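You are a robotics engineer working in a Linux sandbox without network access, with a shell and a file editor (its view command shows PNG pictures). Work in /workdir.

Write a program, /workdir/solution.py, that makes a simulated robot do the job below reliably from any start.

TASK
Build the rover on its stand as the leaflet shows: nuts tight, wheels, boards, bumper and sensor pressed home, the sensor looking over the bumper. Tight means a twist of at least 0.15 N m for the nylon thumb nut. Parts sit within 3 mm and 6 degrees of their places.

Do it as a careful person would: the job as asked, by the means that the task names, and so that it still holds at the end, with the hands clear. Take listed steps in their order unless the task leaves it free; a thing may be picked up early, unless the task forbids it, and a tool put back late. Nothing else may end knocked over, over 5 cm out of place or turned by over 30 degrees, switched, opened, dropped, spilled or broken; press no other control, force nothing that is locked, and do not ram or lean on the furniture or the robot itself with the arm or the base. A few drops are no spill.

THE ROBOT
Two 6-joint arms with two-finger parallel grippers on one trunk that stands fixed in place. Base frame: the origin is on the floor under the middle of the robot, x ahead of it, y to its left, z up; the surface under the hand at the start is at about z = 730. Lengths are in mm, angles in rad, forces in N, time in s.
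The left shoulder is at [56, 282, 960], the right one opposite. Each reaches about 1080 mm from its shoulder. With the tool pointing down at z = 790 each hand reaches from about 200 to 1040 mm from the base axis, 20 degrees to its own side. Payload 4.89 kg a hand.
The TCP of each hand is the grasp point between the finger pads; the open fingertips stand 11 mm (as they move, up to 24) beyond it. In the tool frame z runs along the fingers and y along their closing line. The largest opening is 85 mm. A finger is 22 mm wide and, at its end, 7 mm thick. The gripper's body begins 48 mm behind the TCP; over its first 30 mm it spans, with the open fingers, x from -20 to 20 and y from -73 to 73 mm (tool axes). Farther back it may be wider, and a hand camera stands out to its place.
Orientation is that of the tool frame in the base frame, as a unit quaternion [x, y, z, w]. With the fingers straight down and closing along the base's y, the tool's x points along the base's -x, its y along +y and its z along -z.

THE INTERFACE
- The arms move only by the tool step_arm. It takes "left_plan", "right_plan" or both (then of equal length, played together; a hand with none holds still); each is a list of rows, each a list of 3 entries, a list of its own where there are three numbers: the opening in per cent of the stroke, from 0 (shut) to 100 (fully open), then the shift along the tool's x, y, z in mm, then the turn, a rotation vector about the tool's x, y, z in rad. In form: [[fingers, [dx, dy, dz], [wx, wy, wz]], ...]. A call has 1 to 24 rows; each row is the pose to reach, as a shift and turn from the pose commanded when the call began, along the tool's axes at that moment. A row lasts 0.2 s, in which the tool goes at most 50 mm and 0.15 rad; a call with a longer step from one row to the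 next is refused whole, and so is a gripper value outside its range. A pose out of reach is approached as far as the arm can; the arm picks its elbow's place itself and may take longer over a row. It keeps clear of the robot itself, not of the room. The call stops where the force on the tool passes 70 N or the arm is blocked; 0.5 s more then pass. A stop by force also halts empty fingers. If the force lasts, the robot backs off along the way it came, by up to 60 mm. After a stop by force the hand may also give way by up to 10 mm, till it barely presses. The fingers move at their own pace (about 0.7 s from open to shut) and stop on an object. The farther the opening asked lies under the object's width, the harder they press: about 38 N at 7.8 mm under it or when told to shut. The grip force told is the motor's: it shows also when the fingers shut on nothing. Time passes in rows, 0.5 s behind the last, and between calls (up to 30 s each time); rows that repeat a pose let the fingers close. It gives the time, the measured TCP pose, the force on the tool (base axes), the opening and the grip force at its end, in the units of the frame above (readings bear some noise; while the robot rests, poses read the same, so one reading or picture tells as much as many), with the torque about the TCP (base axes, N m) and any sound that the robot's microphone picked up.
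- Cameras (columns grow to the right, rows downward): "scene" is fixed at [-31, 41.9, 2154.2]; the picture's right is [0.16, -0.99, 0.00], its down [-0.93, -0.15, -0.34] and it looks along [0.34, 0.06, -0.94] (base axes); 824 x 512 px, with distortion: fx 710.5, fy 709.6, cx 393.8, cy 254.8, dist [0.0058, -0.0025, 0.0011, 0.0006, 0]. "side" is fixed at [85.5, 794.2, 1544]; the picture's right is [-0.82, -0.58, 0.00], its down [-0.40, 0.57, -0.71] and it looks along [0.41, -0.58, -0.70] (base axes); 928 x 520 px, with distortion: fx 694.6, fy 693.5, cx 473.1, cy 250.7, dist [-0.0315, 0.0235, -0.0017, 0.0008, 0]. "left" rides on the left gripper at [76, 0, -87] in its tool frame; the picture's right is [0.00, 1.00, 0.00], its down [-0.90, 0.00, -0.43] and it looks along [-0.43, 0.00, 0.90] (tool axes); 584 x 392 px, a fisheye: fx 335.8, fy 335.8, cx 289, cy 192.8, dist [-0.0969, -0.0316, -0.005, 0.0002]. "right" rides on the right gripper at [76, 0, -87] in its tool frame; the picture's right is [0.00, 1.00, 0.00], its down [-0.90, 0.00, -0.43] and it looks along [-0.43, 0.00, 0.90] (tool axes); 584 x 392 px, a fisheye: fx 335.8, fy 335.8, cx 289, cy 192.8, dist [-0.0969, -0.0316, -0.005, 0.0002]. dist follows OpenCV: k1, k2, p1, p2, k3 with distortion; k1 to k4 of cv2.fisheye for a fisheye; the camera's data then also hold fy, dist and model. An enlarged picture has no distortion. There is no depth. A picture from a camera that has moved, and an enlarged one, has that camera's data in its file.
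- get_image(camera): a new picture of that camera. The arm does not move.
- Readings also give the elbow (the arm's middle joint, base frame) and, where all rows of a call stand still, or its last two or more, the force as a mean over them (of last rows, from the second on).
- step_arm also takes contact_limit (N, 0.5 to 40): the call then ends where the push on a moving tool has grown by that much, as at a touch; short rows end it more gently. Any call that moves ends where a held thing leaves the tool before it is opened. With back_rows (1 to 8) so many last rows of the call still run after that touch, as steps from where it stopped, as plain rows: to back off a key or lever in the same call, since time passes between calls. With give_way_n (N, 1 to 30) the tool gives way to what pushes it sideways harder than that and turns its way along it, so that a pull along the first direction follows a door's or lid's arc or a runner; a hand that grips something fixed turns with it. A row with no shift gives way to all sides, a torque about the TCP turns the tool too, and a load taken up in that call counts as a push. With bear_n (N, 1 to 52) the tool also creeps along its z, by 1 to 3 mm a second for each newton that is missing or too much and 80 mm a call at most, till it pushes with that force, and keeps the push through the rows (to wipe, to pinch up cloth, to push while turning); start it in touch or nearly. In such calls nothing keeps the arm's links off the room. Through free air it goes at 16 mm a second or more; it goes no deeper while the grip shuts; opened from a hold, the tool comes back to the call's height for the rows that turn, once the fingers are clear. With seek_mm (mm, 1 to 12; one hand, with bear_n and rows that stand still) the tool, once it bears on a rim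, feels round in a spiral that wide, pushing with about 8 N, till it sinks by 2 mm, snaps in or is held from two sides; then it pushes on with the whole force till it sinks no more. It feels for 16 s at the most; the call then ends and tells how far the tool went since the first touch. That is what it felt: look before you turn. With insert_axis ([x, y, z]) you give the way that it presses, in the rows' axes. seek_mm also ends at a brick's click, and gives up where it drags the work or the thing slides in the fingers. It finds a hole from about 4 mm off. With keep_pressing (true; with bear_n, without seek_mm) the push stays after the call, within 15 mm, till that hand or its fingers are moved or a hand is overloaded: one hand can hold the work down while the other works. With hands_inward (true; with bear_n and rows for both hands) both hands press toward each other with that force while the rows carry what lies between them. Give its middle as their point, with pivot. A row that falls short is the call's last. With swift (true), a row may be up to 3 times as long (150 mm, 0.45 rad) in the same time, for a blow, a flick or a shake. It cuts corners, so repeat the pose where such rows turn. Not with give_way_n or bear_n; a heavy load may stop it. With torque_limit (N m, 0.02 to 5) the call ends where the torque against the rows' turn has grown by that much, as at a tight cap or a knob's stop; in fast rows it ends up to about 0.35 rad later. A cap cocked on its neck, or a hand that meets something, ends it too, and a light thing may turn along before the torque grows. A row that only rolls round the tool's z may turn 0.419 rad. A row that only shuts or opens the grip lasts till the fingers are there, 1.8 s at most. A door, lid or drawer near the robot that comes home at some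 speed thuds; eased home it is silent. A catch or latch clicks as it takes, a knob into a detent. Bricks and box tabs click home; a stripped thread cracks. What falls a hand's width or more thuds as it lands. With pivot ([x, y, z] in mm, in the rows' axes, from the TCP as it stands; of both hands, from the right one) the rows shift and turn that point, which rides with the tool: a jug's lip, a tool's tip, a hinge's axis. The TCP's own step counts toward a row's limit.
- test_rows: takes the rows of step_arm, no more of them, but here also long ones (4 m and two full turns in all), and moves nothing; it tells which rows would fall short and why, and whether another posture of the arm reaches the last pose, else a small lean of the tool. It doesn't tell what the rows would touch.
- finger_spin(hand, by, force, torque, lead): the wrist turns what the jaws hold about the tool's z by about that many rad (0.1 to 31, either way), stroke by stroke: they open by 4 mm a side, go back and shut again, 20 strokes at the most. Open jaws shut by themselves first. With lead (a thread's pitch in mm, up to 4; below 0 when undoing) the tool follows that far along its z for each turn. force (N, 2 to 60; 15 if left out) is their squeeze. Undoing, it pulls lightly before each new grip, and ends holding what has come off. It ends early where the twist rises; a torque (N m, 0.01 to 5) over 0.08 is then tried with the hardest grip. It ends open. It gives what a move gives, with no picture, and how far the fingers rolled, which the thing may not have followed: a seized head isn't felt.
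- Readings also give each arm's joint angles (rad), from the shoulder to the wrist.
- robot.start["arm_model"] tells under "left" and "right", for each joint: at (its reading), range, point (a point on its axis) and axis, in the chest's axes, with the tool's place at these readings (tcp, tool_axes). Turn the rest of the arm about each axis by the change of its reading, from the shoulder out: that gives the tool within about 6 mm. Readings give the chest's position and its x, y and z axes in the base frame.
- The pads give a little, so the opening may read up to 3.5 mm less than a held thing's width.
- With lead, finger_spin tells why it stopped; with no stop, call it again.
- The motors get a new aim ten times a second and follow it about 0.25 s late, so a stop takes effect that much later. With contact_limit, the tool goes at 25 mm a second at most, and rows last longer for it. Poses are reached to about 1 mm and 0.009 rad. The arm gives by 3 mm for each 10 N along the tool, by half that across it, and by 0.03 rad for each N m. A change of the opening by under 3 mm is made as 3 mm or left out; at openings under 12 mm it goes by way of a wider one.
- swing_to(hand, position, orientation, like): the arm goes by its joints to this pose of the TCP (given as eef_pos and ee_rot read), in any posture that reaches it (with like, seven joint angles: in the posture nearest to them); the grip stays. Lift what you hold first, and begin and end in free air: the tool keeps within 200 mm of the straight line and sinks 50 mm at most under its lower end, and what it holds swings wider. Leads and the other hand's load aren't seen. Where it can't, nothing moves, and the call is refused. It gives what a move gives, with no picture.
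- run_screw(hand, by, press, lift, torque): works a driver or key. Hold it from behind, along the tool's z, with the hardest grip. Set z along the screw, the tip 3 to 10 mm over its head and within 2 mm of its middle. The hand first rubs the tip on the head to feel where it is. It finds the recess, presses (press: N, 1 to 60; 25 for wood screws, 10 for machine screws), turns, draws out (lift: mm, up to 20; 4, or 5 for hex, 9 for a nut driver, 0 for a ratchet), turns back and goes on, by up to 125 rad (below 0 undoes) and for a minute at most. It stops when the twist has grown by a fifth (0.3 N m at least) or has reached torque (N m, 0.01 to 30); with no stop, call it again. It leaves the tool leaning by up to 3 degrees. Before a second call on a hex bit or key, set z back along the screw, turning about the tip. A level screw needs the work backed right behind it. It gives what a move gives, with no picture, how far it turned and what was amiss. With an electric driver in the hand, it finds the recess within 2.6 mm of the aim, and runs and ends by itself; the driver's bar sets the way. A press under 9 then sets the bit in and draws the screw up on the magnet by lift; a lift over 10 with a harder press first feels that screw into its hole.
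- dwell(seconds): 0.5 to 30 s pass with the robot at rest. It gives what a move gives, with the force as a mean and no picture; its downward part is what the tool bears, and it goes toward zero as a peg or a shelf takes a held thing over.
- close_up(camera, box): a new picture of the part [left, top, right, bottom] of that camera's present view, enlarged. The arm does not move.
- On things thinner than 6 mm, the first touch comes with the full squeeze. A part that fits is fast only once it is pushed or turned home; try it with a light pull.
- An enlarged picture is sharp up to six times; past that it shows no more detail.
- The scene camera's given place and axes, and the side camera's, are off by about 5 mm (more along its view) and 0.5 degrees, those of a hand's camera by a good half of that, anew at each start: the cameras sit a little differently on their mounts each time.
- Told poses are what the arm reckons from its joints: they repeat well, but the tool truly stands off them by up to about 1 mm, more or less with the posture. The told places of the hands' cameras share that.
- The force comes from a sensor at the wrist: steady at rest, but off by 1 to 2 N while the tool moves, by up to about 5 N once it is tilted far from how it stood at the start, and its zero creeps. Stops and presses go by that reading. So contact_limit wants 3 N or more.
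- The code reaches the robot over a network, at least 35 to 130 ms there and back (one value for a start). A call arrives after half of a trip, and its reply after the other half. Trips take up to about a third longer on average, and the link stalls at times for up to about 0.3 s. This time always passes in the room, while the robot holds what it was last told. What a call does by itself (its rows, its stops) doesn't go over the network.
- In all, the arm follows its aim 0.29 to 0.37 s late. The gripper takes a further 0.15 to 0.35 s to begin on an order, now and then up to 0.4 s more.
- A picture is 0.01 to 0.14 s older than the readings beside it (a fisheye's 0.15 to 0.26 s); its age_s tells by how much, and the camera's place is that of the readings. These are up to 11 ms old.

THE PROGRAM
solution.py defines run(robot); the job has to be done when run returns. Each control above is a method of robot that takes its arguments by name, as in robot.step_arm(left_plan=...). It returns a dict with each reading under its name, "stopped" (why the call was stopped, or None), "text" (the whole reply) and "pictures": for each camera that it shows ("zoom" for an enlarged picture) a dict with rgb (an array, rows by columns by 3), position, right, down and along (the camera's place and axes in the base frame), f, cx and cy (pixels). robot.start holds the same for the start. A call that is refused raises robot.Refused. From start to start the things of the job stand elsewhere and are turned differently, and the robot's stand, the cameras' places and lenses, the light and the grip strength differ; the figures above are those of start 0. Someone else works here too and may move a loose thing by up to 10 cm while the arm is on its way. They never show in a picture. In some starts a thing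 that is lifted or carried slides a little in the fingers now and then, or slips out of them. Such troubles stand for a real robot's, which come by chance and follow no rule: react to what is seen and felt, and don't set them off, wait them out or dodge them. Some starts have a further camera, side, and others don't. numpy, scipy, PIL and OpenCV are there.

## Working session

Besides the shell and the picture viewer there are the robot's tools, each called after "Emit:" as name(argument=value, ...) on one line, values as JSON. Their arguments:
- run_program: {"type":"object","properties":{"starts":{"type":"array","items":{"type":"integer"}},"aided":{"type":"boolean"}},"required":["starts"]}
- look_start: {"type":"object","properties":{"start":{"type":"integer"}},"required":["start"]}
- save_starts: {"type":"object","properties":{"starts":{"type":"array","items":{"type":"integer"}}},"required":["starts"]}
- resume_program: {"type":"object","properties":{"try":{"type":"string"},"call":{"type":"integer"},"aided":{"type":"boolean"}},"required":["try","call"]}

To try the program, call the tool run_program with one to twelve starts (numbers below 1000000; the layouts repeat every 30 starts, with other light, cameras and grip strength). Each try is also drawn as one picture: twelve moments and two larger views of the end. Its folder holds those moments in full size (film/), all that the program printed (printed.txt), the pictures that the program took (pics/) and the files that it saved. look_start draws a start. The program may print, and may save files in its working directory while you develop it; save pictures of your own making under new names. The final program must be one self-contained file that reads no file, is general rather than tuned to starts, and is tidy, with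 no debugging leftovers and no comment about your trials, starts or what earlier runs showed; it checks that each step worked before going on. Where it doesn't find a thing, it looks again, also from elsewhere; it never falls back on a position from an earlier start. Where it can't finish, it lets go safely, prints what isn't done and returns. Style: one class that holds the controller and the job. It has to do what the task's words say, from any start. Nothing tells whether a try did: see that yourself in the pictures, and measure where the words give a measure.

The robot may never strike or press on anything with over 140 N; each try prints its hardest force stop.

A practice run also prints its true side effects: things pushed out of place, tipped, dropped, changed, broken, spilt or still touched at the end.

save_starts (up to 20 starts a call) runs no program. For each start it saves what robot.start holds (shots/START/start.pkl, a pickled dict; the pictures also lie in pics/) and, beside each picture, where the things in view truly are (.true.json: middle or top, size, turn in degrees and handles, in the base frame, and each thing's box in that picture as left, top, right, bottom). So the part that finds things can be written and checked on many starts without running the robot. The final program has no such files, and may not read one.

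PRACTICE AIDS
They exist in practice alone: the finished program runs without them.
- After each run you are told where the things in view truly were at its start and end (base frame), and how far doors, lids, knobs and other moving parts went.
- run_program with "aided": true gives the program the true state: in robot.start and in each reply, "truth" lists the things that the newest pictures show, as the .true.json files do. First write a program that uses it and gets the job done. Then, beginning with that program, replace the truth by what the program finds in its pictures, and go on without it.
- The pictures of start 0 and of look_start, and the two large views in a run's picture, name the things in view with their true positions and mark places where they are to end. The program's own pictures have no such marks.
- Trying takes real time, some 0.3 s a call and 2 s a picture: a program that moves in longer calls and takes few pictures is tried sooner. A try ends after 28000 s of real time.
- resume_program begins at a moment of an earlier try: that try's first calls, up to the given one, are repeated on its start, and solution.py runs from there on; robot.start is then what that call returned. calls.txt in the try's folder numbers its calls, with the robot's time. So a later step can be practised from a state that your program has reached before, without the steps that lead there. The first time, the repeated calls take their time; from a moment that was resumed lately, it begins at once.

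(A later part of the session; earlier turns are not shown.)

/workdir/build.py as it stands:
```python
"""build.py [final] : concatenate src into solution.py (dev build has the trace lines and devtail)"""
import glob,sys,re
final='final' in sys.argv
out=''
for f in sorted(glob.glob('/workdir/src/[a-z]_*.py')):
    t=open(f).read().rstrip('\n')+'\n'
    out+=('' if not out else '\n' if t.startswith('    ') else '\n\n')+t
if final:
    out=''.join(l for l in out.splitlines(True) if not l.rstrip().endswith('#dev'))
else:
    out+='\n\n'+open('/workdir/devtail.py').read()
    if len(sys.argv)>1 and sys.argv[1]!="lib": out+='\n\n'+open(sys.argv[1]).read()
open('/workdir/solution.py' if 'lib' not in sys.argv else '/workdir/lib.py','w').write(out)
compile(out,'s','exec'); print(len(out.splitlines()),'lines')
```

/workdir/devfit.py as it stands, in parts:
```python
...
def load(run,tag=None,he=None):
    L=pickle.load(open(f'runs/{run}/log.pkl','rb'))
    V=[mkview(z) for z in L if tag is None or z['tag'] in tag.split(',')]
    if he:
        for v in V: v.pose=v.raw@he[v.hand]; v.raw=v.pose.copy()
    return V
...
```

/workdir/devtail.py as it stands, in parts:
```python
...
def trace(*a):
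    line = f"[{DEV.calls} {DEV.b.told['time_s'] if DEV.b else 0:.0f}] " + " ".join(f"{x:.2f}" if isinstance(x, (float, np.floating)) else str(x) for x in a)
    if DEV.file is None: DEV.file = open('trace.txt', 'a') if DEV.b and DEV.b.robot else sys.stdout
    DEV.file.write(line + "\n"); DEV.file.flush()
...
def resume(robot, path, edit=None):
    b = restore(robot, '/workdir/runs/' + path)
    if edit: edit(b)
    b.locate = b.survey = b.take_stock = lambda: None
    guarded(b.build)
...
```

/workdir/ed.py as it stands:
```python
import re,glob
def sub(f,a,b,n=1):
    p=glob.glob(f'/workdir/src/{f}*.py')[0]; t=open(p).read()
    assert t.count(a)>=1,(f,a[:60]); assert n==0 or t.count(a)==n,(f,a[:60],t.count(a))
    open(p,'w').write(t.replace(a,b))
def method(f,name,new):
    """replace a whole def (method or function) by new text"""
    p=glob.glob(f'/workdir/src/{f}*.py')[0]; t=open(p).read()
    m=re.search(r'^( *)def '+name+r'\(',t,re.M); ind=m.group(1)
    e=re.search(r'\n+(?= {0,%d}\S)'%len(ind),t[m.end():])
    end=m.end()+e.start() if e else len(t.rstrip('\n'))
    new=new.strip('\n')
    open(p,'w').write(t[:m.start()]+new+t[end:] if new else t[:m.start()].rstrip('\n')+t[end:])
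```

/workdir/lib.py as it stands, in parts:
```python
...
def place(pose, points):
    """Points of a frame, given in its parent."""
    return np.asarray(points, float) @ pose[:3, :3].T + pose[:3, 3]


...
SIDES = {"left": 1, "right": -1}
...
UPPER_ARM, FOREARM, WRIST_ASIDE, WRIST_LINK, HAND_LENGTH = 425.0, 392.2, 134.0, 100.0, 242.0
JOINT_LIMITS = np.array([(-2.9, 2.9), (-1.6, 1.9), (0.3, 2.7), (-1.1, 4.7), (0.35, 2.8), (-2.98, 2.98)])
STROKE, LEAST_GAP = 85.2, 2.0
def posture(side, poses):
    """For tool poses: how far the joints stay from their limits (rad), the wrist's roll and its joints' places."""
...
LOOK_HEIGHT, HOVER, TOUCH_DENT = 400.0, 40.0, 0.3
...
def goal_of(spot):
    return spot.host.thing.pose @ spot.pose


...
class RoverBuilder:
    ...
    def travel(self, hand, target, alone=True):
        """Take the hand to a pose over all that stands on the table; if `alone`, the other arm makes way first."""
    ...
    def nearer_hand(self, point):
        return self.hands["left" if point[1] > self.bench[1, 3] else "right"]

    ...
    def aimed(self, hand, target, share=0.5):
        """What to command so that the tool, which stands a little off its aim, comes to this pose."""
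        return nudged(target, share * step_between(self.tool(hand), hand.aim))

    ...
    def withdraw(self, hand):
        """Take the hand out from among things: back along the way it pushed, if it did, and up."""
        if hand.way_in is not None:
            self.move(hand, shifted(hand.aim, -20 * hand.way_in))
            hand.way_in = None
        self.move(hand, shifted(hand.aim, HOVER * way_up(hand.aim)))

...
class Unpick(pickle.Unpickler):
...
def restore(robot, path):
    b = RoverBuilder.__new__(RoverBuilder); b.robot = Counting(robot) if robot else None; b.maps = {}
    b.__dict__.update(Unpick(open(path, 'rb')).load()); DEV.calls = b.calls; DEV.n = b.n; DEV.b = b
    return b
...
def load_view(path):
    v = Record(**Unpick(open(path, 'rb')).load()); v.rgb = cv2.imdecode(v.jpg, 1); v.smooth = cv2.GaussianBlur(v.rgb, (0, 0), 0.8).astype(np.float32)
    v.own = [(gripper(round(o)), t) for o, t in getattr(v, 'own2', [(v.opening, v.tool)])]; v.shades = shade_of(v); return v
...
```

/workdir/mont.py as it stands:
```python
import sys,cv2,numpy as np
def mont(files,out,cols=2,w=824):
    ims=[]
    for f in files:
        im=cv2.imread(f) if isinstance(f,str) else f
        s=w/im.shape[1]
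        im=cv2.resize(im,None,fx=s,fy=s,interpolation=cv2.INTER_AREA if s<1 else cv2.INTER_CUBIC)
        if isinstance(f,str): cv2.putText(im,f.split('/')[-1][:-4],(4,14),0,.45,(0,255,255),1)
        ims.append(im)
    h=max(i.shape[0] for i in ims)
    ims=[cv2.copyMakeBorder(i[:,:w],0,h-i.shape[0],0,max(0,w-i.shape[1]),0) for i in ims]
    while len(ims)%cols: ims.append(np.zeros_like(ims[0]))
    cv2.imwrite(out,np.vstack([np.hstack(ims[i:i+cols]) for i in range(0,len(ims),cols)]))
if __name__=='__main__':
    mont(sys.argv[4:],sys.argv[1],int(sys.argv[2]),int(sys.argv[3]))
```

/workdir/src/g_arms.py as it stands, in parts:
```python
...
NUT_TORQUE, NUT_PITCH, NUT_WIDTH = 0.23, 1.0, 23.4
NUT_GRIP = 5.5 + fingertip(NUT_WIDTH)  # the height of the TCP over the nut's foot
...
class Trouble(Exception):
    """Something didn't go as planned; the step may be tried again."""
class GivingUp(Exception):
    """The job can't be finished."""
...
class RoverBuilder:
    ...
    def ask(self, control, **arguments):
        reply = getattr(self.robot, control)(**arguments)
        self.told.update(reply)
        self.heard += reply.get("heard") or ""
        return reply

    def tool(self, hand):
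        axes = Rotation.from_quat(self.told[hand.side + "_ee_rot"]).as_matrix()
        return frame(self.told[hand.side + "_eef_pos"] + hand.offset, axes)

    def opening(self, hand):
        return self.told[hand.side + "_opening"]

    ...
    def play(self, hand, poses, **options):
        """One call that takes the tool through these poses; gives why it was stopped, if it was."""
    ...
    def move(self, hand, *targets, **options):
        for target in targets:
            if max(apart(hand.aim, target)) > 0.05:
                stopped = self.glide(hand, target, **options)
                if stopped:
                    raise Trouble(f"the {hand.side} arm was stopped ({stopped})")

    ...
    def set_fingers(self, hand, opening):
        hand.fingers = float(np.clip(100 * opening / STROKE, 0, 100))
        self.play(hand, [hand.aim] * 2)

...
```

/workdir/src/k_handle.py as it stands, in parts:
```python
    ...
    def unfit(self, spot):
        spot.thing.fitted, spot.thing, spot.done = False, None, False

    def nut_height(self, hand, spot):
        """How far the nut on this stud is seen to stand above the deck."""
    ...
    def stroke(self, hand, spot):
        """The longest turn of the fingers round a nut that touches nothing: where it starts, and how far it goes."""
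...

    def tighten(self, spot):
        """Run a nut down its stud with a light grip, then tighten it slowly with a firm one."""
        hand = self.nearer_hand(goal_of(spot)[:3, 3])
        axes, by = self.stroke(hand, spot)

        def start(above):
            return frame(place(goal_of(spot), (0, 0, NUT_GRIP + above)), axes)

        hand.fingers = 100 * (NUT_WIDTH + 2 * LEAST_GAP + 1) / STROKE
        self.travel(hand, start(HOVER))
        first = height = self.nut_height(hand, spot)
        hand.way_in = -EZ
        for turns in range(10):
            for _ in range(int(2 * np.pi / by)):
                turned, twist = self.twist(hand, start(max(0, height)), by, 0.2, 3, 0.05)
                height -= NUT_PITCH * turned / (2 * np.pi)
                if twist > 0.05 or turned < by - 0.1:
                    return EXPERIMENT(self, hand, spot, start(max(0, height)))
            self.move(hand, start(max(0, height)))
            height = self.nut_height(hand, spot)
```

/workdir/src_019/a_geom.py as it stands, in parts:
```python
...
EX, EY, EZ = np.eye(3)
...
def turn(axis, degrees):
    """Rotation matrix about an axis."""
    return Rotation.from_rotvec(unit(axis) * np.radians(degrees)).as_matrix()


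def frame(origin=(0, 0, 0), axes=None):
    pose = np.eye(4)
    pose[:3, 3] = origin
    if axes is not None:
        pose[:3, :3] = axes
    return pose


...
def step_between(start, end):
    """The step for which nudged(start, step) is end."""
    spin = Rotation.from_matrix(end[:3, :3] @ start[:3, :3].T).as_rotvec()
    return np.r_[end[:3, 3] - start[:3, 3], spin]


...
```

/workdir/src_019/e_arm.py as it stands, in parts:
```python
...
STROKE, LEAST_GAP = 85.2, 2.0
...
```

Emit:
resume_program(try="019_start20", call=432)

```text
start 20: the program ran to its end; ended at 1229 s after 216 calls; force stops 0; side effects: none; picture: runs/020_start20/film.png
truly, at the start (base frame, mm): battery pack middle [639.0, -153.0, 751.0], turned 113.0 degrees; gear motor middle [589.0, 218.0, 757.0], turned -89.0 degrees; gear motor middle [531.0, 313.0, 754.0], turned -121.0 degrees; gear motor middle [892.0, 307.0, 752.0], turned 119.0 degrees; gear motor middle [629.0, 358.0, 757.0], turned 41.0 degrees; top deck middle [758.0, 190.0, 749.0], turned -92.0 degrees; head servo middle [764.0, 87.0, 758.0], turned 96.0 degrees; rover wheel middle [596.0, -260.0, 751.0], turned -179.0 degrees; rover wheel middle [623.0, -332.0, 751.0], turned -90.0 degrees; rover wheel middle [903.0, -337.0, 740.0], turned 22.0 degrees; rover wheel middle [815.0, -259.0, 751.0], turned 177.0 degrees; nylon thumb nut middle [767.0, 408.0, 741.0], turned 9.0 degrees; nylon thumb nut middle [576.0, 113.0, 748.0], turned 132.0 degrees; drive controller middle [806.0, -335.0, 748.0], turned -90.0 degrees; motor driver board middle [779.0, -125.0, 752.0], turned 179.0 degrees; remote receiver middle [710.0, -294.0, 750.0], turned 73.0 degrees
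truly, at the end (base frame, mm): battery pack middle [741.0, -16.0, 784.0], turned 90.0 degrees; gear motor middle [784.0, -69.0, 785.0], turned 180.0 degrees; gear motor middle [698.0, -68.0, 785.0], turned 0.0 degrees; gear motor middle [784.0, 36.0, 785.0], turned 179.0 degrees; gear motor middle [699.0, 37.0, 785.0], turned -1.0 degrees; top deck middle [741.0, -16.0, 805.0], turned -90.0 degrees; head servo middle [617.0, 295.0, 758.0], turned 95.0 degrees; rover wheel middle [678.0, 54.0, 785.0], turned -1.0 degrees; rover wheel middle [677.0, -84.0, 785.0], turned 180.0 degrees; rover wheel middle [806.0, 53.0, 785.0], turned -1.0 degrees; rover wheel middle [805.0, -85.0, 785.0], turned 0.0 degrees; nylon thumb nut middle [767.0, 408.0, 741.0], turned 9.0 degrees; nylon thumb nut middle [669.0, -15.0, 811.0], turned -131.0 degrees; drive controller middle [806.0, -335.0, 748.0], turned -90.0 degrees; motor driver board middle [644.0, -193.0, 752.0], turned 29.0 degrees; remote receiver middle [710.0, -294.0, 750.0], turned 73.0 degrees
Stopped: experiment
Not done: nut, nut, controller, receiver, motor driver, servo, sensor, bumper
```

```bash
cd /workdir/runs/020_start20; cut -c1-170 trace.txt | sed -n 8,200p; cat printed.txt | tail -5
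```

```text
[451 950] off [  0.74  -0.31 -30.72   0.03  -0.02   0.04]
[454 953] load 0.80 0 2 [-0.05  0.01  0.02  0.02  0.01 -0.  ]
[454 953] rover 0.92 [-0.11  0.01 -0.2   0.   -0.01 -0.01]
[454 953] off [ -0.52   0.05 -14.31   0.01  -0.03   0.03]
[456 958] in 1.91 [ 0.68  0.65 -1.91  0.01 -0.03  0.03] [0.1 0.2 0.7]
[457 960] pressed 8  -0.00 [-2.1  1.2  8.3]
[460 965] CHECKPOINT move cpu 12 wall 682
[465 978] rover 0.88 [ 0.35  0.59  0.39 -0.01 -0.    0.13]
[465 978] nut [0.18 0.87 0.87 0.87 0.88] [-3.12  6.17  6.18  6.2   6.21]
[470 987] twist 1.23 0.02 -0.01 22.80 8.10 [-0.2, 0.9, 3.5] None
[476 999] twist 1.22 0.02 0.00 22.80 9.20 [-0.1, 0.4, 3.6] None
[482 1010] twist 1.22 -0.01 0.00 22.80 9.30 [0.3, 0.9, 1.0] None
[488 1022] twist 1.22 0.01 0.00 22.80 9.30 [0.0, 1.2, 1.0] None
[494 1034] twist 1.22 0.02 0.00 22.80 9.40 [0.0, 1.1, 0.5] None
[498 1040] rover 0.88 [-0.3  -0.08  0.05 -0.01 -0.   -0.13]
[498 1040] nut [0.17 0.84 0.84 0.84 0.84] [-2.04  5.22  5.23  5.24  5.24]
[503 1049] twist 1.22 0.01 -0.01 22.80 6.60 [0.2, 1.6, 0.5] None
[508 1058] STOP stopped in row 5 (right hand): the torque grew by the amount asked; the commanded pose is now the measured one [ 0.55 33.51]
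[509 1059] twist 0.62 -0.01 0.00 22.40 5.40 [0.0, 1.4, 1.1] None
[513 1064] rover 0.89 [ 0.08  0.07 -0.04 -0.01 -0.   -0.11]
[513 1064] nut [0.48 0.88 0.87 0.87 0.87] [3.35 4.9  4.91 4.92 4.93]
[517 1070] exp 0 1 0.04 np.float64(0.0) 22.40 32.50 
[519 1072] exp 0 2 0.09 np.float64(0.02) 22.40 33.10 
[521 1074] exp 0 3 0.14 np.float64(0.0) 22.40 32.80 
[523 1076] exp 0 4 0.19 np.float64(0.02) 22.40 32.80 
[525 1079] exp 0 5 0.24 np.float64(0.02) 22.40 32.90 
[527 1081] exp 0 6 0.29 np.float64(0.02) 22.40 32.70 
[529 1083] exp 0 7 0.34 np.float64(0.01) 22.40 32.90 
[531 1086] exp 0 8 0.39 np.float64(0.03) 22.40 32.70 
[533 1088] exp 0 9 0.44 np.float64(0.02) 22.40 32.80 
[535 1090] exp 0 10 0.48 np.float64(0.03) 22.40 33.50 
[537 1092] exp 0 11 0.54 np.float64(0.02) 22.40 33.20 
[539 1095] exp 0 12 0.59 np.float64(0.01) 22.40 32.70 
[541 1097] exp 0 13 0.64 np.float64(0.02) 22.40 33.00 
[543 1099] exp 0 14 0.69 np.float64(0.01) 22.40 33.90 
[545 1102] exp 0 15 0.74 np.float64(0.03) 22.40 32.70 
[547 1104] exp 0 16 0.79 np.float64(0.02) 22.40 32.60 
[549 1106] exp 0 17 0.84 np.float64(0.02) 22.40 33.40 
[551 1108] exp 0 18 0.89 np.float64(0.02) 22.40 32.80 
[553 1111] exp 0 19 0.94 np.float64(0.01) 22.40 33.10 
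[557 1116] rover 0.89 [ 0.06 -0.48 -0.03 -0.01 -0.    0.03]
[557 1116] nut [0.46 0.83 0.83 0.83 0.83] [3.3  4.8  4.81 4.82 4.83]
[562 1123] exp 1 1 0.05 np.float64(0.02) 22.80 33.00 
[564 1125] exp 1 2 0.10 np.float64(0.02) 22.80 33.10 
[566 1128] exp 1 3 0.15 np.float64(0.02) 22.80 33.20 
[568 1130] exp 1 4 0.20 np.float64(0.01) 22.80 32.90 
[570 1132] exp 1 5 0.25 np.float64(0.03) 22.80 32.80 
[572 1134] exp 1 6 0.30 np.float64(0.02) 22.80 33.00 
[574 1137] exp 1 7 0.35 np.float64(0.02) 22.80 32.70 
[576 1139] exp 1 8 0.40 np.float64(0.02) 22.80 33.00 
[578 1141] exp 1 9 0.45 np.float64(0.03) 22.80 32.70 
[580 1144] exp 1 10 0.50 np.float64(0.03) 22.80 32.80 
[582 1146] exp 1 11 0.54 np.float64(0.03) 22.80 32.70 
[584 1148] exp 1 12 0.60 np.float64(0.02) 22.80 32.80 
[586 1150] exp 1 13 0.64 np.float64(0.02) 22.80 33.00 
[588 1153] exp 1 14 0.70 np.float64(0.02) 22.80 32.80 
[590 1155] exp 1 15 0.75 np.float64(0.02) 22.80 33.10 
[592 1157] exp 1 16 0.80 np.float64(0.03) 22.80 32.50 
[594 1160] exp 1 17 0.85 np.float64(0.02) 22.80 32.80 
[596 1162] exp 1 18 0.90 np.float64(0.03) 22.80 32.70 
[598 1164] exp 1 19 0.95 np.float64(0.02) 22.80 33.10 
[602 1170] rover 0.89 [-0.12 -0.09  0.08 -0.01 -0.   -0.15]
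[602 1170] nut [0.52 0.8  0.8  0.8  0.8 ] [3.69 4.65 4.67 4.68 4.7 ]
[606 1176] exp 2 1 0.05 np.float64(0.02) 22.40 32.50 
[608 1178] exp 2 2 0.10 np.float64(0.03) 22.40 32.50 
[610 1180] exp 2 3 0.15 np.float64(0.02) 22.40 32.90 
[612 1182] exp 2 4 0.20 np.float64(0.03) 22.40 32.40 
[614 1185] exp 2 5 0.25 np.float64(0.03) 22.40 33.00 
[616 1187] exp 2 6 0.30 np.float64(0.03) 22.40 32.70 
[618 1189] exp 2 7 0.34 np.float64(0.02) 22.40 32.20 
[620 1192] exp 2 8 0.40 np.float64(0.02) 22.40 32.50 
[622 1194] exp 2 9 0.45 np.float64(0.03) 22.40 33.00 
[624 1196] exp 2 10 0.50 np.float64(0.02) 22.40 32.70 
[626 1198] exp 2 11 0.54 np.float64(0.02) 22.40 32.10 
[628 1201] exp 2 12 0.60 np.float64(0.03) 22.40 32.40 
[630 1203] exp 2 13 0.64 np.float64(0.02) 22.40 32.00 
[632 1205] exp 2 14 0.70 np.float64(0.01) 22.40 33.00 
[634 1207] exp 2 15 0.75 np.float64(0.01) 22.40 33.40 
[636 1210] exp 2 16 0.80 np.float64(0.03) 22.40 32.40 
[638 1212] exp 2 17 0.85 np.float64(0.03) 22.40 32.70 
[640 1214] exp 2 18 0.89 np.float64(0.02) 22.40 32.40 
[642 1217] exp 2 19 0.95 np.float64(0.02) 22.40 32.80 
[646 1222] rover 0.89 [ 0.09  0.18  0.03 -0.01 -0.   -0.  ]
[646 1222] nut [0.65 0.82 0.82 0.82 0.82] [4.03 4.51 4.52 4.53 4.54]
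Stopped: experiment
Not done: nut, nut, controller, receiver, motor driver, servo, sensor, bumper
```

```bash
cd /workdir && cat > e1.py <<'E'
from ed import *
method('k','twist','''
    def twist(self, hand, start, by, firm):
        """One stroke on the nut, from this pose and back to it; gives the twist that it ended with."""
        def rolled(angles):
            return [start @ frame((0, 0, NUT_PITCH * a / (2 * np.pi)), turn(EZ, np.degrees(a))) for a in angles]

        pace, limit = (0.04, NUT_TORQUE) if firm else (0.2, 0.1)
        idle = self.told[hand.side + "_moment"]
        hand.fingers = 0.0 if firm else 100 * (NUT_WIDTH - 4.5) / STROKE
        stopped = self.play(hand, [hand.aim] + rolled(np.arange(pace, by, pace)[:22]), torque_limit=limit)
        if stopped or firm:
            self.ask("dwell", seconds=0.5)
        twist = np.subtract(idle, self.told[hand.side + "_moment"]) @ start[:3, 2]
        turned, gripped = step_between(start, hand.aim)[3:] @ start[:3, 2], abs(self.opening(hand) - NUT_WIDTH) < 3
        trace("twist", firm, turned, twist, self.opening(hand), self.told[hand.side + "_grip_force"], self.told[hand.side + "_ft_force"], str(stopped)[:40])  #dev
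        hand.fingers = 100 * (NUT_WIDTH + 2 * LEAST_GAP + 1) / STROKE
        self.play(hand, [hand.aim] * 2 + rolled(np.linspace(turned, 0, 7)[1:]))
        if not gripped:
            raise Trouble("the fingers didn't close on the nut")
        return twist
''')
sub('k','''        for turns in range(10):
            for _ in range(int(2 * np.pi / by)):
                turned, twist = self.twist(hand, start(max(0, height)), by, 0.2, 3, 0.05)
                height -= NUT_PITCH * turned / (2 * np.pi)
                if twist > 0.05 or turned < by - 0.1:
                    return EXPERIMENT(self, hand, spot, start(max(0, height)))
            self.move(hand, start(max(0, height)))
            height = self.nut_height(hand, spot)
''','''        for turns in range(10):
            self.move(hand, start(max(0, height - 0.5)))
            for _ in range(5):
                if self.twist(hand, hand.aim, by, False) > 0.06:
                    return EXPERIMENT(self, hand, spot, hand.aim)
            height = self.nut_height(hand, spot)
''')
E
python3 e1.py; cat > x4.py <<'E'
def EXPERIMENT(self, hand, spot, start):
    self.move(hand, start); self.nut_height(hand, spot)
    for k in range(2):
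        self.move(hand, start)
        self.set_fingers(hand, 0); self.ask("dwell", seconds=0.5)
        idle = self.told[hand.side + "_moment"] @ start[:3, 2]
        for i in range(1, 24):
            self.play(hand, [start @ frame((0,0,0), turn(EZ, np.degrees(0.05 * i)))]*3)
            t = idle - self.told[hand.side + "_moment"] @ start[:3, 2]
            trace("exp", k, i, step_between(start, self.tool(hand))[3:] @ start[:3, 2], t, self.opening(hand), self.told[hand.side + "_grip_force"], self.heard)
        self.set_fingers(hand, 28.4)
        self.move(hand, start); self.nut_height(hand, spot)
    raise GivingUp("experiment")
def run(robot): resume(robot, '019_start20/ck/0432.pkl')
E
python3 build.py x4.py
```

```text
2166 lines
```

Emit:
resume_program(try="019_start20", call=432)

```text
start 20: the program ran to its end; ended at 1299 s after 201 calls; force stops 0; side effects: none; picture: runs/021_start20/film.png
truly, at the start (base frame, mm): battery pack middle [639.0, -153.0, 751.0], turned 113.0 degrees; gear motor middle [589.0, 218.0, 757.0], turned -89.0 degrees; gear motor middle [531.0, 313.0, 754.0], turned -121.0 degrees; gear motor middle [892.0, 307.0, 752.0], turned 119.0 degrees; gear motor middle [629.0, 358.0, 757.0], turned 41.0 degrees; top deck middle [758.0, 190.0, 749.0], turned -92.0 degrees; head servo middle [764.0, 87.0, 758.0], turned 96.0 degrees; rover wheel middle [596.0, -260.0, 751.0], turned -179.0 degrees; rover wheel middle [623.0, -332.0, 751.0], turned -90.0 degrees; rover wheel middle [903.0, -337.0, 740.0], turned 22.0 degrees; rover wheel middle [815.0, -259.0, 751.0], turned 177.0 degrees; nylon thumb nut middle [767.0, 408.0, 741.0], turned 9.0 degrees; nylon thumb nut middle [576.0, 113.0, 748.0],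 turned 132.0 degrees; drive controller middle [806.0, -335.0, 748.0], turned -90.0 degrees; motor driver board middle [779.0, -125.0, 752.0], turned 179.0 degrees; remote receiver middle [710.0, -294.0, 750.0], turned 73.0 degrees
truly, at the end (base frame, mm): gear motor middle [784.0, -69.0, 785.0], turned 179.0 degrees; gear motor middle [698.0, -68.0, 785.0], turned -1.0 degrees; top deck middle [742.0, -16.0, 805.0], turned -90.0 degrees; head servo middle [617.0, 295.0, 758.0], turned 95.0 degrees; rover wheel middle [678.0, 54.0, 785.0], turned -1.0 degrees; rover wheel middle [676.0, -85.0, 785.0], turned 179.0 degrees; rover wheel middle [806.0, 52.0, 785.0], turned -1.0 degrees; rover wheel middle [805.0, -86.0, 785.0], turned -1.0 degrees; nylon thumb nut middle [767.0, 408.0, 741.0], turned 9.0 degrees; nylon thumb nut middle [669.0, -15.0, 807.0], turned 69.0 degrees; drive controller middle [806.0, -335.0, 748.0], turned -90.0 degrees; motor driver board middle [644.0, -193.0, 752.0], turned 29.0 degrees; remote receiver middle [710.0, -294.0, 750.0], turned 73.0 degrees; distance sensor middle [705.0, -232.0, 756.0], turned -164.0 degrees; front bumper middle [576.0, -15.0, 752.0], turned -90.0 degrees
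Stopped: experiment
Not done: nut, nut, controller, receiver, motor driver, servo, sensor, bumper
```

```bash
cd /workdir/runs/021_start20; cut -c1-170 trace.txt | sed -n 12,200p; cat printed.txt | tail -5
```

```text
[456 962] in 2.89 [ 0.26  0.48 -2.89 -0.05 -0.14 -0.04] [ 0.3 -0.2  0.5]
[457 965] pressed 8  0.00 [-4.   0.   8.7]
[460 970] CHECKPOINT move cpu 16 wall 53
[465 982] rover 0.88 [ 0.15  0.45  0.16 -0.01 -0.01  0.04]
[465 982] nut [0.2  0.88 0.87 0.88 0.88] [-3.2   6.17  6.2   6.2   6.23]
[467 988] twist False 1.20 0.02 22.80 15.90 [-1.6, 1.2, 1.3] None
[469 992] twist False 1.20 0.01 22.80 15.80 [0.3, 1.8, 0.9] None
[471 998] twist False 1.20 0.03 22.80 15.10 [0.1, 0.8, 0.4] None
[473 1003] twist False 1.20 0.02 22.80 15.90 [0.0, 1.2, 0.4] None
[475 1008] twist False 1.20 0.01 22.40 12.50 [-0.3, 1.3, 0.5] None
[478 1012] rover 0.88 [-0.27 -0.03  0.06 -0.01 -0.   -0.08]
[478 1012] nut [0.17 0.88 0.88 0.88 0.88] [-0.82  5.13  5.14  5.15  5.15]
[480 1017] twist False 1.20 0.02 22.00 11.40 [0.2, 0.7, 0.4] None
[482 1022] twist False 1.20 -0.00 22.00 12.00 [0.5, 1.5, 0.3] None
[484 1027] twist False 1.20 0.01 22.40 12.70 [0.0, 1.3, 1.0] None
[486 1033] twist False 1.20 0.02 22.80 12.50 [-0.4, 1.5, 1.0] None
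[488 1038] twist False 1.20 0.03 22.80 15.80 [-0.3, 1.4, 0.9] None
[491 1042] rover 0.89 [-0.02 -0.11  0.03 -0.01 -0.   -0.08]
[491 1042] nut [0.48 0.67 0.67 0.67 0.67] [3.59 4.27 4.31 4.32 4.35]
[493 1046] twist False 1.20 0.02 22.80 15.30 [-0.6, 1.0, 3.1] None
[495 1051] twist False 1.20 0.02 22.80 15.20 [-1.2, 2.2, 0.9] None
[497 1057] twist False 1.20 0.02 22.80 15.70 [-0.2, 2.2, 0.2] None
[499 1062] twist False 1.20 0.02 22.80 15.80 [0.0, 1.5, 0.0] None
[501 1068] twist False 1.20 0.02 22.80 12.40 [0.2, 1.3, 0.6] None
[504 1072] rover 0.89 [ 0.06 -0.12 -0.05 -0.01 -0.   -0.11]
[504 1072] nut [0.55 0.59 0.6  0.58 0.58] [2.97 3.16 3.24 3.29 3.42]
[506 1076] twist False 1.20 0.03 22.00 11.50 [0.0, 0.9, 0.5] None
[508 1081] twist False 1.20 0.02 22.00 12.50 [-0.6, 0.3, 0.7] None
[510 1087] twist False 1.20 0.03 22.40 12.80 [-0.7, 1.1, 1.3] None
[512 1092] twist False 1.20 0.02 22.80 12.40 [0.1, 1.1, 0.0] None
[514 1098] twist False 1.20 0.02 22.80 15.20 [-0.5, 1.3, 0.9] None
[517 1101] rover 0.89 [ 0.03 -0.06  0.12 -0.01 -0.   -0.08]
[517 1101] nut [0.49 0.51 0.5  0.51 0.34] [2.06 2.25 2.36 2.52 4.07]
[519 1106] twist False 1.20 0.02 22.80 15.60 [0.2, 0.8, 1.1] None
[521 1111] twist False 1.20 0.03 22.80 15.60 [0.3, 1.0, 0.3] None
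[523 1116] twist False 1.20 0.02 22.80 14.90 [-0.7, 1.4, 0.1] None
[525 1122] twist False 1.20 0.02 22.80 15.70 [-0.2, 0.8, 0.1] None
[527 1127] twist False 1.20 0.02 22.40 12.40 [0.0, 1.1, 0.5] None
[530 1131] rover 0.89 [ 0.22 -0.43 -0.18 -0.01 -0.   -0.02]
[530 1131] nut [0.53 0.52 0.52 0.49 0.27] [1.05 1.24 1.54 1.95 9.58]
[532 1135] twist False 1.20 0.02 22.00 11.50 [-0.6, 1.0, -0.5] None
[534 1140] twist False 1.20 0.02 22.00 12.30 [-0.5, 0.9, 0.2] None
[536 1145] twist False 1.20 0.02 22.40 12.30 [-0.1, 0.6, 0.7] None
[538 1150] twist False 1.20 0.03 22.80 12.70 [-0.2, 0.8, 0.6] None
[540 1156] twist False 1.20 0.04 22.80 15.50 [-0.4, 1.3, 0.5] None
[543 1160] rover 0.90 [ 0.13  0.05 -0.03 -0.01 -0.    0.01]
[543 1160] nut [0.6  0.6  0.58 0.38 0.32] [0.22 0.35 0.6  1.84 9.85]
[545 1164] twist False 1.20 0.02 22.80 16.30 [0.0, 0.9, 1.1] None
[547 1169] STOP stopped in row 7 (right hand): the torque grew by the amount asked; the commanded pose is now the measured one [ 0.61 17.88]
[548 1170] twist False 0.89 -0.05 22.80 15.00 [0.1, 0.9, 0.6] stopped in row 7 (right hand): the torqu
[550 1174] STOP stopped in row 4 (right hand): the torque grew by the amount asked; the commanded pose is now the measured one [ 0.41 62.72]
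[551 1176] twist False 0.11 -0.02 22.40 14.40 [-0.8, 1.3, 0.9] stopped in row 4 (right hand): the torqu
[553 1180] STOP stopped in row 3 (right hand): the torque grew by the amount asked; the commanded pose is now the measured one [ 0.52 66.64]
[554 1181] twist False 0.04 -0.05 22.00 12.10 [-0.2, 0.0, 0.0] stopped in row 3 (right hand): the torqu
[556 1185] STOP stopped in row 4 (right hand): the torque grew by the amount asked; the commanded pose is now the measured one [ 0.56 64.61]
[557 1186] twist False 0.07 -0.06 22.00 12.00 [-0.2, 0.3, 0.0] stopped in row 4 (right hand): the torqu
[560 1190] rover 0.89 [-0.07  1.06  0.06 -0.02 -0.    1.29]
[560 1190] nut [0.63 0.63 0.6  0.29 0.31] [-0.03  0.05  0.33  2.53  9.98]
[562 1194] STOP stopped in row 4 (right hand): the torque grew by the amount asked; the commanded pose is now the measured one [ 0.71 60.69]
[563 1194] twist False 0.14 -0.05 22.00 12.70 [0.2, 1.7, 1.0] stopped in row 4 (right hand): the torqu
[565 1199] STOP stopped in row 4 (right hand): the torque grew by the amount asked; the commanded pose is now the measured one [ 0.49 58.71]
[566 1200] twist False 0.18 -0.01 22.00 11.40 [-0.3, 1.2, 0.5] stopped in row 4 (right hand): the torqu
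[568 1205] STOP stopped in row 4 (right hand): the torque grew by the amount asked; the commanded pose is now the measured one [ 0.26 57.54]
[569 1206] twist False 0.20 0.07 22.00 12.90 [0.3, 1.2, -0.6] stopped in row 4 (right hand): the torqu
[572 1210] rover 0.90 [ 0.42 -1.02  0.28 -0.01 -0.   -0.81]
[572 1210] nut [0.59 0.6  0.55 0.29 0.31] [0.02 0.11 0.47 2.55 9.84]
[576 1216] exp 0 1 0.05 0.05 22.40 32.80 
[577 1217] exp 0 2 0.10 0.11 22.00 32.80 
[578 1218] exp 0 3 0.14 0.17 22.00 32.60 
[579 1220] exp 0 4 0.19 0.16 22.00 32.70 
[580 1221] exp 0 5 0.24 0.21 22.00 32.90 
[581 1222] exp 0 6 0.29 0.23 22.00 32.80 
[582 1224] exp 0 7 0.34 0.23 22.00 32.80 
[583 1225] exp 0 8 0.39 0.30 22.00 33.00 
[584 1226] exp 0 9 0.44 0.29 22.00 32.10 
[585 1228] exp 0 10 0.49 0.32 22.00 32.50 
[586 1229] exp 0 11 0.54 0.33 22.40 33.30 
[587 1231] exp 0 12 0.59 0.39 22.40 32.80 
[588 1232] exp 0 13 0.64 0.32 22.40 32.10 
[589 1234] exp 0 14 0.69 0.30 22.80 32.60 
[590 1235] exp 0 15 0.74 0.31 22.80 32.90 
[591 1236] exp 0 16 0.79 0.27 22.80 33.30 
[592 1238] exp 0 17 0.84 0.24 22.80 32.50 
[593 1239] exp 0 18 0.89 0.23 22.80 32.60 
[594 1240] exp 0 19 0.94 0.20 22.80 32.70 
[595 1242] exp 0 20 0.99 0.19 22.80 32.70 
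[596 1243] exp 0 21 1.05 0.12 22.40 32.50 
[597 1244] exp 0 22 1.10 0.05 22.40 32.50 
[598 1246] exp 0 23 1.14 0.15 22.00 32.30 
[602 1252] rover 0.89 [-0.24 -0.43 -0.16 -0.01 -0.   -0.29]
[602 1252] nut [0.61 0.62 0.55 0.32 0.33] [-0.01  0.07  0.48  2.61  9.66]
[605 1256] exp 1 1 0.04 0.28 22.40 32.90 
[606 1258] exp 1 2 0.09 0.26 22.40 33.30 
[607 1259] exp 1 3 0.14 0.27 22.80 32.80 
[608 1260] exp 1 4 0.19 0.25 22.80 32.80 
[609 1262] exp 1 5 0.24 0.25 22.80 33.10 
[610 1263] exp 1 6 0.29 0.20 22.80 32.80 
[611 1265] exp 1 7 0.34 0.20 22.80 32.40 
[612 1266] exp 1 8 0.39 0.15 22.80 32.80 
[613 1267] exp 1 9 0.44 0.14 22.80 32.50 
[614 1269] exp 1 10 0.49 0.09 22.40 33.10 
[615 1270] exp 1 11 0.54 0.04 22.40 32.40 
[616 1272] exp 1 12 0.59 0.16 22.00 32.60 
[617 1273] exp 1 13 0.64 0.16 22.00 32.90 
[618 1274] exp 1 14 0.69 0.30 22.00 32.80 
[619 1276] exp 1 15 0.74 0.28 22.40 32.80 
[620 1277] exp 1 16 0.79 0.27 22.40 32.90 
[621 1278] exp 1 17 0.84 0.27 22.80 32.70 
[622 1280] exp 1 18 0.89 0.25 22.80 32.40 
[623 1281] exp 1 19 0.94 0.23 22.80 33.10 
[624 1282] exp 1 20 0.99 0.16 22.80 32.90 
[625 1284] exp 1 21 1.04 0.16 22.80 32.90 
[626 1285] exp 1 22 1.09 0.12 22.80 33.10 
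[627 1287] exp 1 23 1.15 0.09 22.40 32.70 
[631 1293] rover 0.90 [-0.31 -0.42 -0.01 -0.01 -0.   -0.38]
[631 1293] nut [0.61 0.62 0.55 0.27 0.28] [-0.03  0.06  0.41  2.66  9.71]
Stopped: experiment
Not done: nut, nut, controller, receiver, motor driver, servo, sensor, bumper
```

```bash
cd /workdir && cat > e1.py <<'E'
from ed import *
method('k','twist','''
    def twist(self, hand, by, firm):
        """One stroke on the nut between the open fingers, and back; gives the twist at which it stopped, if it did."""
        def rolled(angles):
            return [start @ frame((0, 0, NUT_PITCH * a / (2 * np.pi)), turn(EZ, np.degrees(a))) for a in angles]

        start, idle, twist = hand.aim, self.told[hand.side + "_moment"], None
        hand.fingers, pace, limit = (0.0, 0.055, NUT_TORQUE) if firm else (100 * (NUT_WIDTH - 4.5) / STROKE, 0.2, 0.1)
        if self.play(hand, [start] + rolled(np.arange(pace, by, pace)[:23]), torque_limit=limit):
            self.ask("dwell", seconds=0.5)
            twist = np.subtract(idle, self.told[hand.side + "_moment"]) @ start[:3, 2]
        turned, gripped = step_between(start, hand.aim)[3:] @ start[:3, 2], abs(self.opening(hand) - NUT_WIDTH) < 3
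        if firm or twist is not None: trace("twist", firm, turned, twist, self.opening(hand), self.told[hand.side + "_grip_force"], self.told[hand.side + "_ft_force"])  #dev
        hand.fingers = 100 * (NUT_WIDTH + 2 * LEAST_GAP + 1) / STROKE
        self.play(hand, [hand.aim] * 2 + rolled(np.linspace(turned, 0, 7)[1:]))
        if not gripped:
            raise Trouble("the fingers didn't close on the nut")
        return twist
''')
method('k','tighten','''
    def tighten(self, spot):
        """Run a nut down its stud with a light grip, then tighten it slowly with a firm one."""
        def fingers_at(height):
            return frame(place(goal_of(spot), (0, 0, NUT_GRIP + height)), axes)

        hand = self.nearer_hand(goal_of(spot)[:3, 3])
        axes, by = self.stroke(hand, spot)
        hand.fingers = 100 * (NUT_WIDTH + 2 * LEAST_GAP + 1) / STROKE
        self.travel(hand, fingers_at(HOVER))
        heights, twist = [], None
        while len(heights) < 4 or heights[-1] < heights[-4] - 0.7:
            heights.append(self.nut_height(hand, spot))
            self.move(hand, self.aimed(hand, fingers_at(max(0, heights[-1] - 0.5))), stride=5, contact_limit=8)
            for _ in range(5):
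                firm = heights[-1] < 1.5 or twist is not None
                twist = self.twist(hand, by, firm)
                if firm and twist is not None and twist > NUT_TORQUE - 0.04:
                    if self.nut_height(hand, spot) > 1.5:
                        raise Trouble("the nut jams on its stud")
                    spot.done = True
                    return self.withdraw(hand)
        if heights[-1] > 4:
            self.unfit(spot)
        raise Trouble("the nut doesn't come tight")
''')
sub('e','(-1.1, 4.7)','(-1.1, 4.45)')
E
python3 e1.py; python3 build.py lib; cat > t9.py <<'E'
exec(open('/workdir/lib.py').read())
import glob
b=restore(None,'/workdir/runs/019_start23/ck/0188.pkl')
v=load_view('/workdir/runs/019_start23/views/0182.pkl')
print(v.tool, posture('left',v.tool[None]))
for f in ('0185','0198'):
    b=restore(None,f'/workdir/runs/019_start23/ck/{f}.pkl')
    print(b.told['left_joint angles'], b.told['left_eef_pos'], b.told['left_elbow'], posture('left',b.tool(b.hands['left'])[None]))
E
python3 t9.py; grep -h "STOP None" runs/01[89]*/trace.txt | wc -l;  grep -c "STOP None" runs/01[89]*/trace.txt; python3 sv.py 019_start23 182,195 2 584
```

```text
2154 lines
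[[  0.5   -0.22   0.84 534.3 ]
 [ -0.16  -0.97  -0.16 422.7 ]
 [  0.85  -0.05  -0.52 806.1 ]
 [  0.     0.     0.     1.  ]] namespace(margin=array([0.02]), roll=array([2.55]), places=array([[[330.92, 461.72, 931.31],
        [277.6 , 420.03, 857.7 ],
        [195.07, 525.6 , 857.7 ]]]))
[-0.663, 0.948, 0.0, 2.653, 4.43, 0.871, 2.55] [534.7, 422.9, 805.4] [336.1, 626.8, 1208.1] namespace(margin=array([0.02]), roll=array([2.55]), places=array([[[331.2 , 461.28, 930.61],
        [277.96, 419.84, 856.79],
        [195.66, 525.59, 856.79]]]))
[-0.663, 0.944, 0.0, 2.653, 4.421, 0.869, 2.555] [534.3, 422.2, 805.0] [336.0, 625.8, 1209.0] namespace(margin=array([0.02]), roll=array([2.55]), places=array([[[331.34, 462.14, 930.6 ],
        [277.74, 420.21, 857.32],
        [195.18, 525.75, 857.32]]]))
53
runs/018_start16/trace.txt:5
runs/018_start17/trace.txt:8
runs/018_start18/trace.txt:11
runs/018_start19/trace.txt:5
runs/019_start20/trace.txt:6
runs/019_start21/trace.txt:5
runs/019_start22/trace.txt:4
runs/019_start23/trace.txt:9
```

View /workdir/v/a.png

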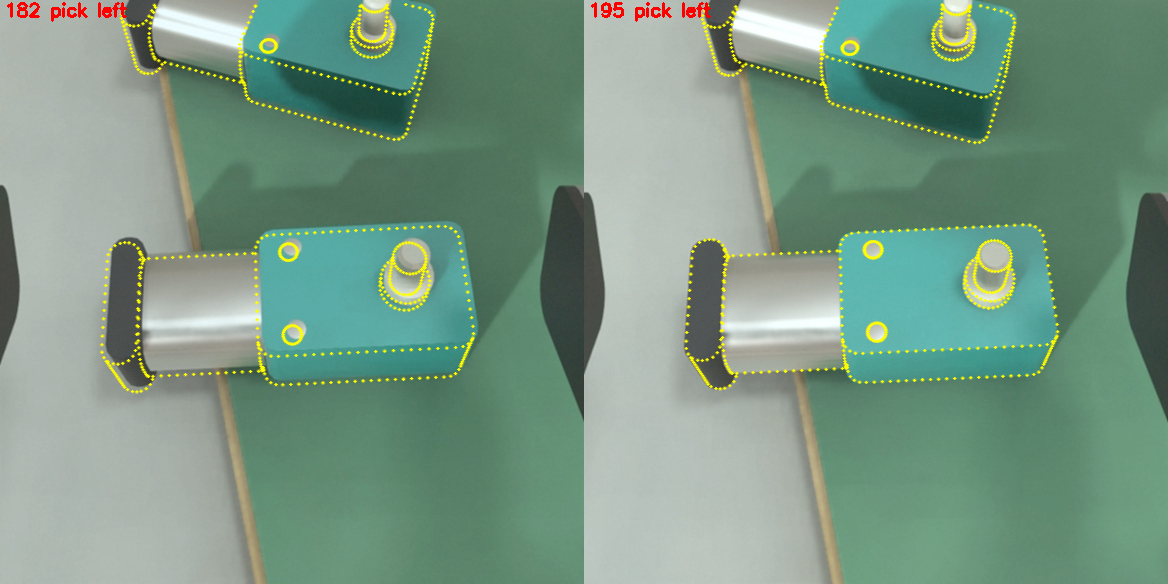

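```bash
cd /workdir && cat > t9.py <<'E'
exec(open('/workdir/lib.py').read())
import glob
s=pickle.load(open(sorted(glob.glob('/workdir/shots/*/start.pkl'))[0],'rb'))
for side in SIDES: print([ (np.round(j['range'],2)) for j in s['arm_model'][side]['joints']] if 'joints' in s['arm_model'][side] else s['arm_model'][side])
A=[]
for f in glob.glob('/workdir/runs/01[89]*/ck/*.pkl'):
    t=Unpick(open(f,'rb')).load()['told']
    A+= [t['left_joint angles'],t['right_joint angles']]
A=np.array(A); print(A.min(0),A.max(0))
E
python3 t9.py; grep -h "STOP" runs/01[89]*/trace.txt | cut -c1-150 | awk '{$1="";$2="";print}' | sort | uniq -c | sort -rn | head -70
```

```text
{'at': [0.02548, 0.11065, 0.0, 1.61007, 1.72089, 1.57062, 0.02583], 'range': [[-2.96706, 2.96706], [-1.65806, 1.95477], [0.0, 0.0], [0.03491, 2.86234], [-1.15192, 4.76475], [-2.96706, 2.96706], [-3.05433, 3.05433]], 'point': [[60.0, 420.0, 0.0], [56.5, 282.0, 0.0], [56.5, 282.0, 0.0], [106.7, 411.8, 422.4], [494.2, 402.0, 363.9], [491.0, 275.0, 363.9], [591.0, 272.5, 263.9]], 'axis': [[0.0, 0.0, -1.0], [0.0254, 0.9997, 0.0], [0.0, 0.0, 0.0], [0.0254, 0.9997, 0.0], [-0.0254, -0.9997, 0.0], [0.9997, -0.0254, 0.0002], [-0.0002, 0.0001, 1.0]], 'slides': [False, False, False, False, False, False, False], 'tcp': [591.0, 272.4, 121.8], 'tool_axes': [[-1.0, -0.0005, -0.0002], [-0.0005, 1.0, -0.0001], [0.0002, -0.0001, -1.0]]}
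{'at': [0.26023, 0.09617, 0.0, 1.57394, 1.66819, 1.57167, 0.25936], 'range': [[-2.96706, 2.96706], [-1.65806, 1.95477], [0.0, 0.0], [0.03491, 2.86234], [-1.15192, 4.76475], [-2.96706, 2.96706], [-3.05433, 3.05433]], 'point': [[60.0, -420.0, 0.0], [24.5, -286.6, 0.0], [24.5, -286.6, 0.0], [97.7, -402.7, 423.0], [474.6, -302.4, 384.1], [441.9, -179.7, 384.1], [538.4, -154.1, 284.0]], 'axis': [[0.0, 0.0, 1.0], [-0.2572, 0.9664, 0.0], [0.0, 0.0, 0.0], [-0.2572, 0.9664, 0.0], [0.2572, -0.9664, 0.0], [-0.9664, -0.2572, 0.0019], [-0.0016, -0.0012, -1.0]], 'slides': [False, False, False, False, False, False, False], 'tcp': [538.2, -154.3, 141.9], 'tool_axes': [[-1.0, -0.0008, 0.0016], [-0.0008, 1.0, -0.0012], [-0.0016, -0.0012, -1.0]]}
[-0.69 -0.41  0.    0.39  0.84  0.52 -2.9 ] [0.72 1.17 0.   2.7  4.43 2.27 2.69]
      1   STOP stopped in row 8 (right hand): the held thing left the tool; the commanded pose is now the measured one [66.16 43.46]
      1   STOP stopped in row 8 (right hand): it sank and bears again, or is held from two sides; the commanded pose is now t [7.65 0.61]
      1   STOP stopped in row 8 (right hand): it sank and bears again, or is held from two sides; the commanded pose is now t [7.44 1.13]
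      1   STOP stopped in row 8 (right hand): it sank and bears again, or is held from two sides; the commanded pose is now t [5.96 2.62]
      1   STOP stopped in row 8 (right hand): it sank and bears again, or is held from two sides; the commanded pose is now t [5.74 0.63]
      1   STOP stopped in row 8 (left hand): it sank and bears again, or is held from two sides; the commanded pose is now th [8.05 0.78]
      1   STOP stopped in row 8 (left hand): it sank and bears again, or is held from two sides; the commanded pose is now th [5.52 0.7 ]
      1   STOP stopped in row 8 (left hand): it sank and bears again, or is held from two sides; the commanded pose is now th [4.22 1.88]
      1   STOP stopped in row 8 (left hand): it sank and bears again, or is held from two sides; the commanded pose is now th [4.13 0.79]
      1   STOP stopped in row 8 (left hand): it sank and bears again, or is held from two sides; the commanded pose is now th [2.89 1.02]
      1   STOP stopped in row 8 (left hand): it sank and bears again, or is held from two sides; the commanded pose is now th [2.11 0.49]
      1   STOP stopped in row 8 (left hand): it sank and bears again, or is held from two sides; the commanded pose is now th [2.02 1.75]
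      1   STOP stopped in row 8 (left hand): it sank and bears again, or is held from two sides; the commanded pose is now th [11.11 0.82]
      1   STOP stopped in row 8 (left hand): it sank and bears again, or is held from two sides; the commanded pose is now th [1.71 1.04]
      1   STOP stopped in row 8 (left hand): it sank and bears again, or is held from two sides; the commanded pose is now th [1.64 0.09]
      1   STOP stopped in row 8 (left hand): it sank and bears again, or is held from two sides; the commanded pose is now th [1.54 1.58]
      1   STOP stopped in row 8 (left hand): it sank and bears again, or is held from two sides; the commanded pose is now th [1.22 0.77]
      1   STOP stopped in row 8 (left hand): it sank and bears again, or is held from two sides; the commanded pose is now th [1.18 0.91]
      1   STOP stopped in row 8 (left hand): it sank and bears again, or is held from two sides; the commanded pose is now th [1.05 0.65]
      1   STOP stopped in row 8 (left hand): it sank and bears again, or is held from two sides; the commanded pose is now th [0.86 0.28]
      1   STOP stopped in row 8 (left hand): it sank and bears again, or is held from two sides; the commanded pose is now th [0.71 0.36]
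      1   STOP stopped in row 8 (left hand): it sank and bears again, or is held from two sides; the commanded pose is now th [0.68 0.49]
      1   STOP stopped in row 6 (right hand): the held thing left the tool; the commanded pose is now the measured one [101.66 28.25]
      1   STOP stopped in row 17 (left hand): the held thing left the tool; the commanded pose is now the measured one [43.4 13.52]
      1   STOP stopped in row 11 (left hand): the held thing left the tool; the commanded pose is now the measured one [19.07 11.6 ]
      1   STOP None [8.88 0.68]
      1   STOP None [7.63 1.06]
      1   STOP None [7.26 1.17]
      1   STOP None [6.91 0.78]
      1   STOP None [6.79 0.77]
      1   STOP None [6.68 0.54]
      1   STOP None [6.42 1.02]
      1   STOP None [6.39 0.97]
      1   STOP None [5.67 0.48]
      1   STOP None [5.28 0.41]
      1   STOP None [5.16 0.58]
      1   STOP None [5.15 0.72]
      1   STOP None [5.1 0.49]
      1   STOP None [5.1 0.32]
      1   STOP None [5.07 0.86]
      1   STOP None [5.06 0.29]
      1   STOP None [3.88 3.49]
      1   STOP None [3.75 3.02]
      1   STOP None [3.51 3.34]
      1   STOP None [3.48 3.51]
      1   STOP None [3.38 3.88]
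      1   STOP None [3.26 3.42]
      1   STOP None [3.17 3.63]
      1   STOP None [3.09 3.08]
      1   STOP None [2.71 3.09]
      1   STOP None [19.21 0.46]
      1   STOP None [19. 0.38]
      1   STOP None [19. 0.36]
      1   STOP None [18.8 0.16]
      1   STOP None [18.72 0.34]
      1   STOP None [18.12 0.34]
      1   STOP None [18.1 0.36]
      1   STOP None [17.91 0.11]
      1   STOP None [17.71 0.26]
      1   STOP None [17.62 0.11]
      1   STOP None [17.4 0.11]
      1   STOP None [17.31 0.51]
      1   STOP None [17.12 0.26]
      1   STOP None [17.1 0.11]
      1   STOP None [17.1 0. ]
      1   STOP None [16.9 0.23]
      1   STOP None [16.72 0.36]
      1   STOP None [16.71 0.26]
      1   STOP None [16.71 0. ]
      1   STOP None [16.61 0.11]
```

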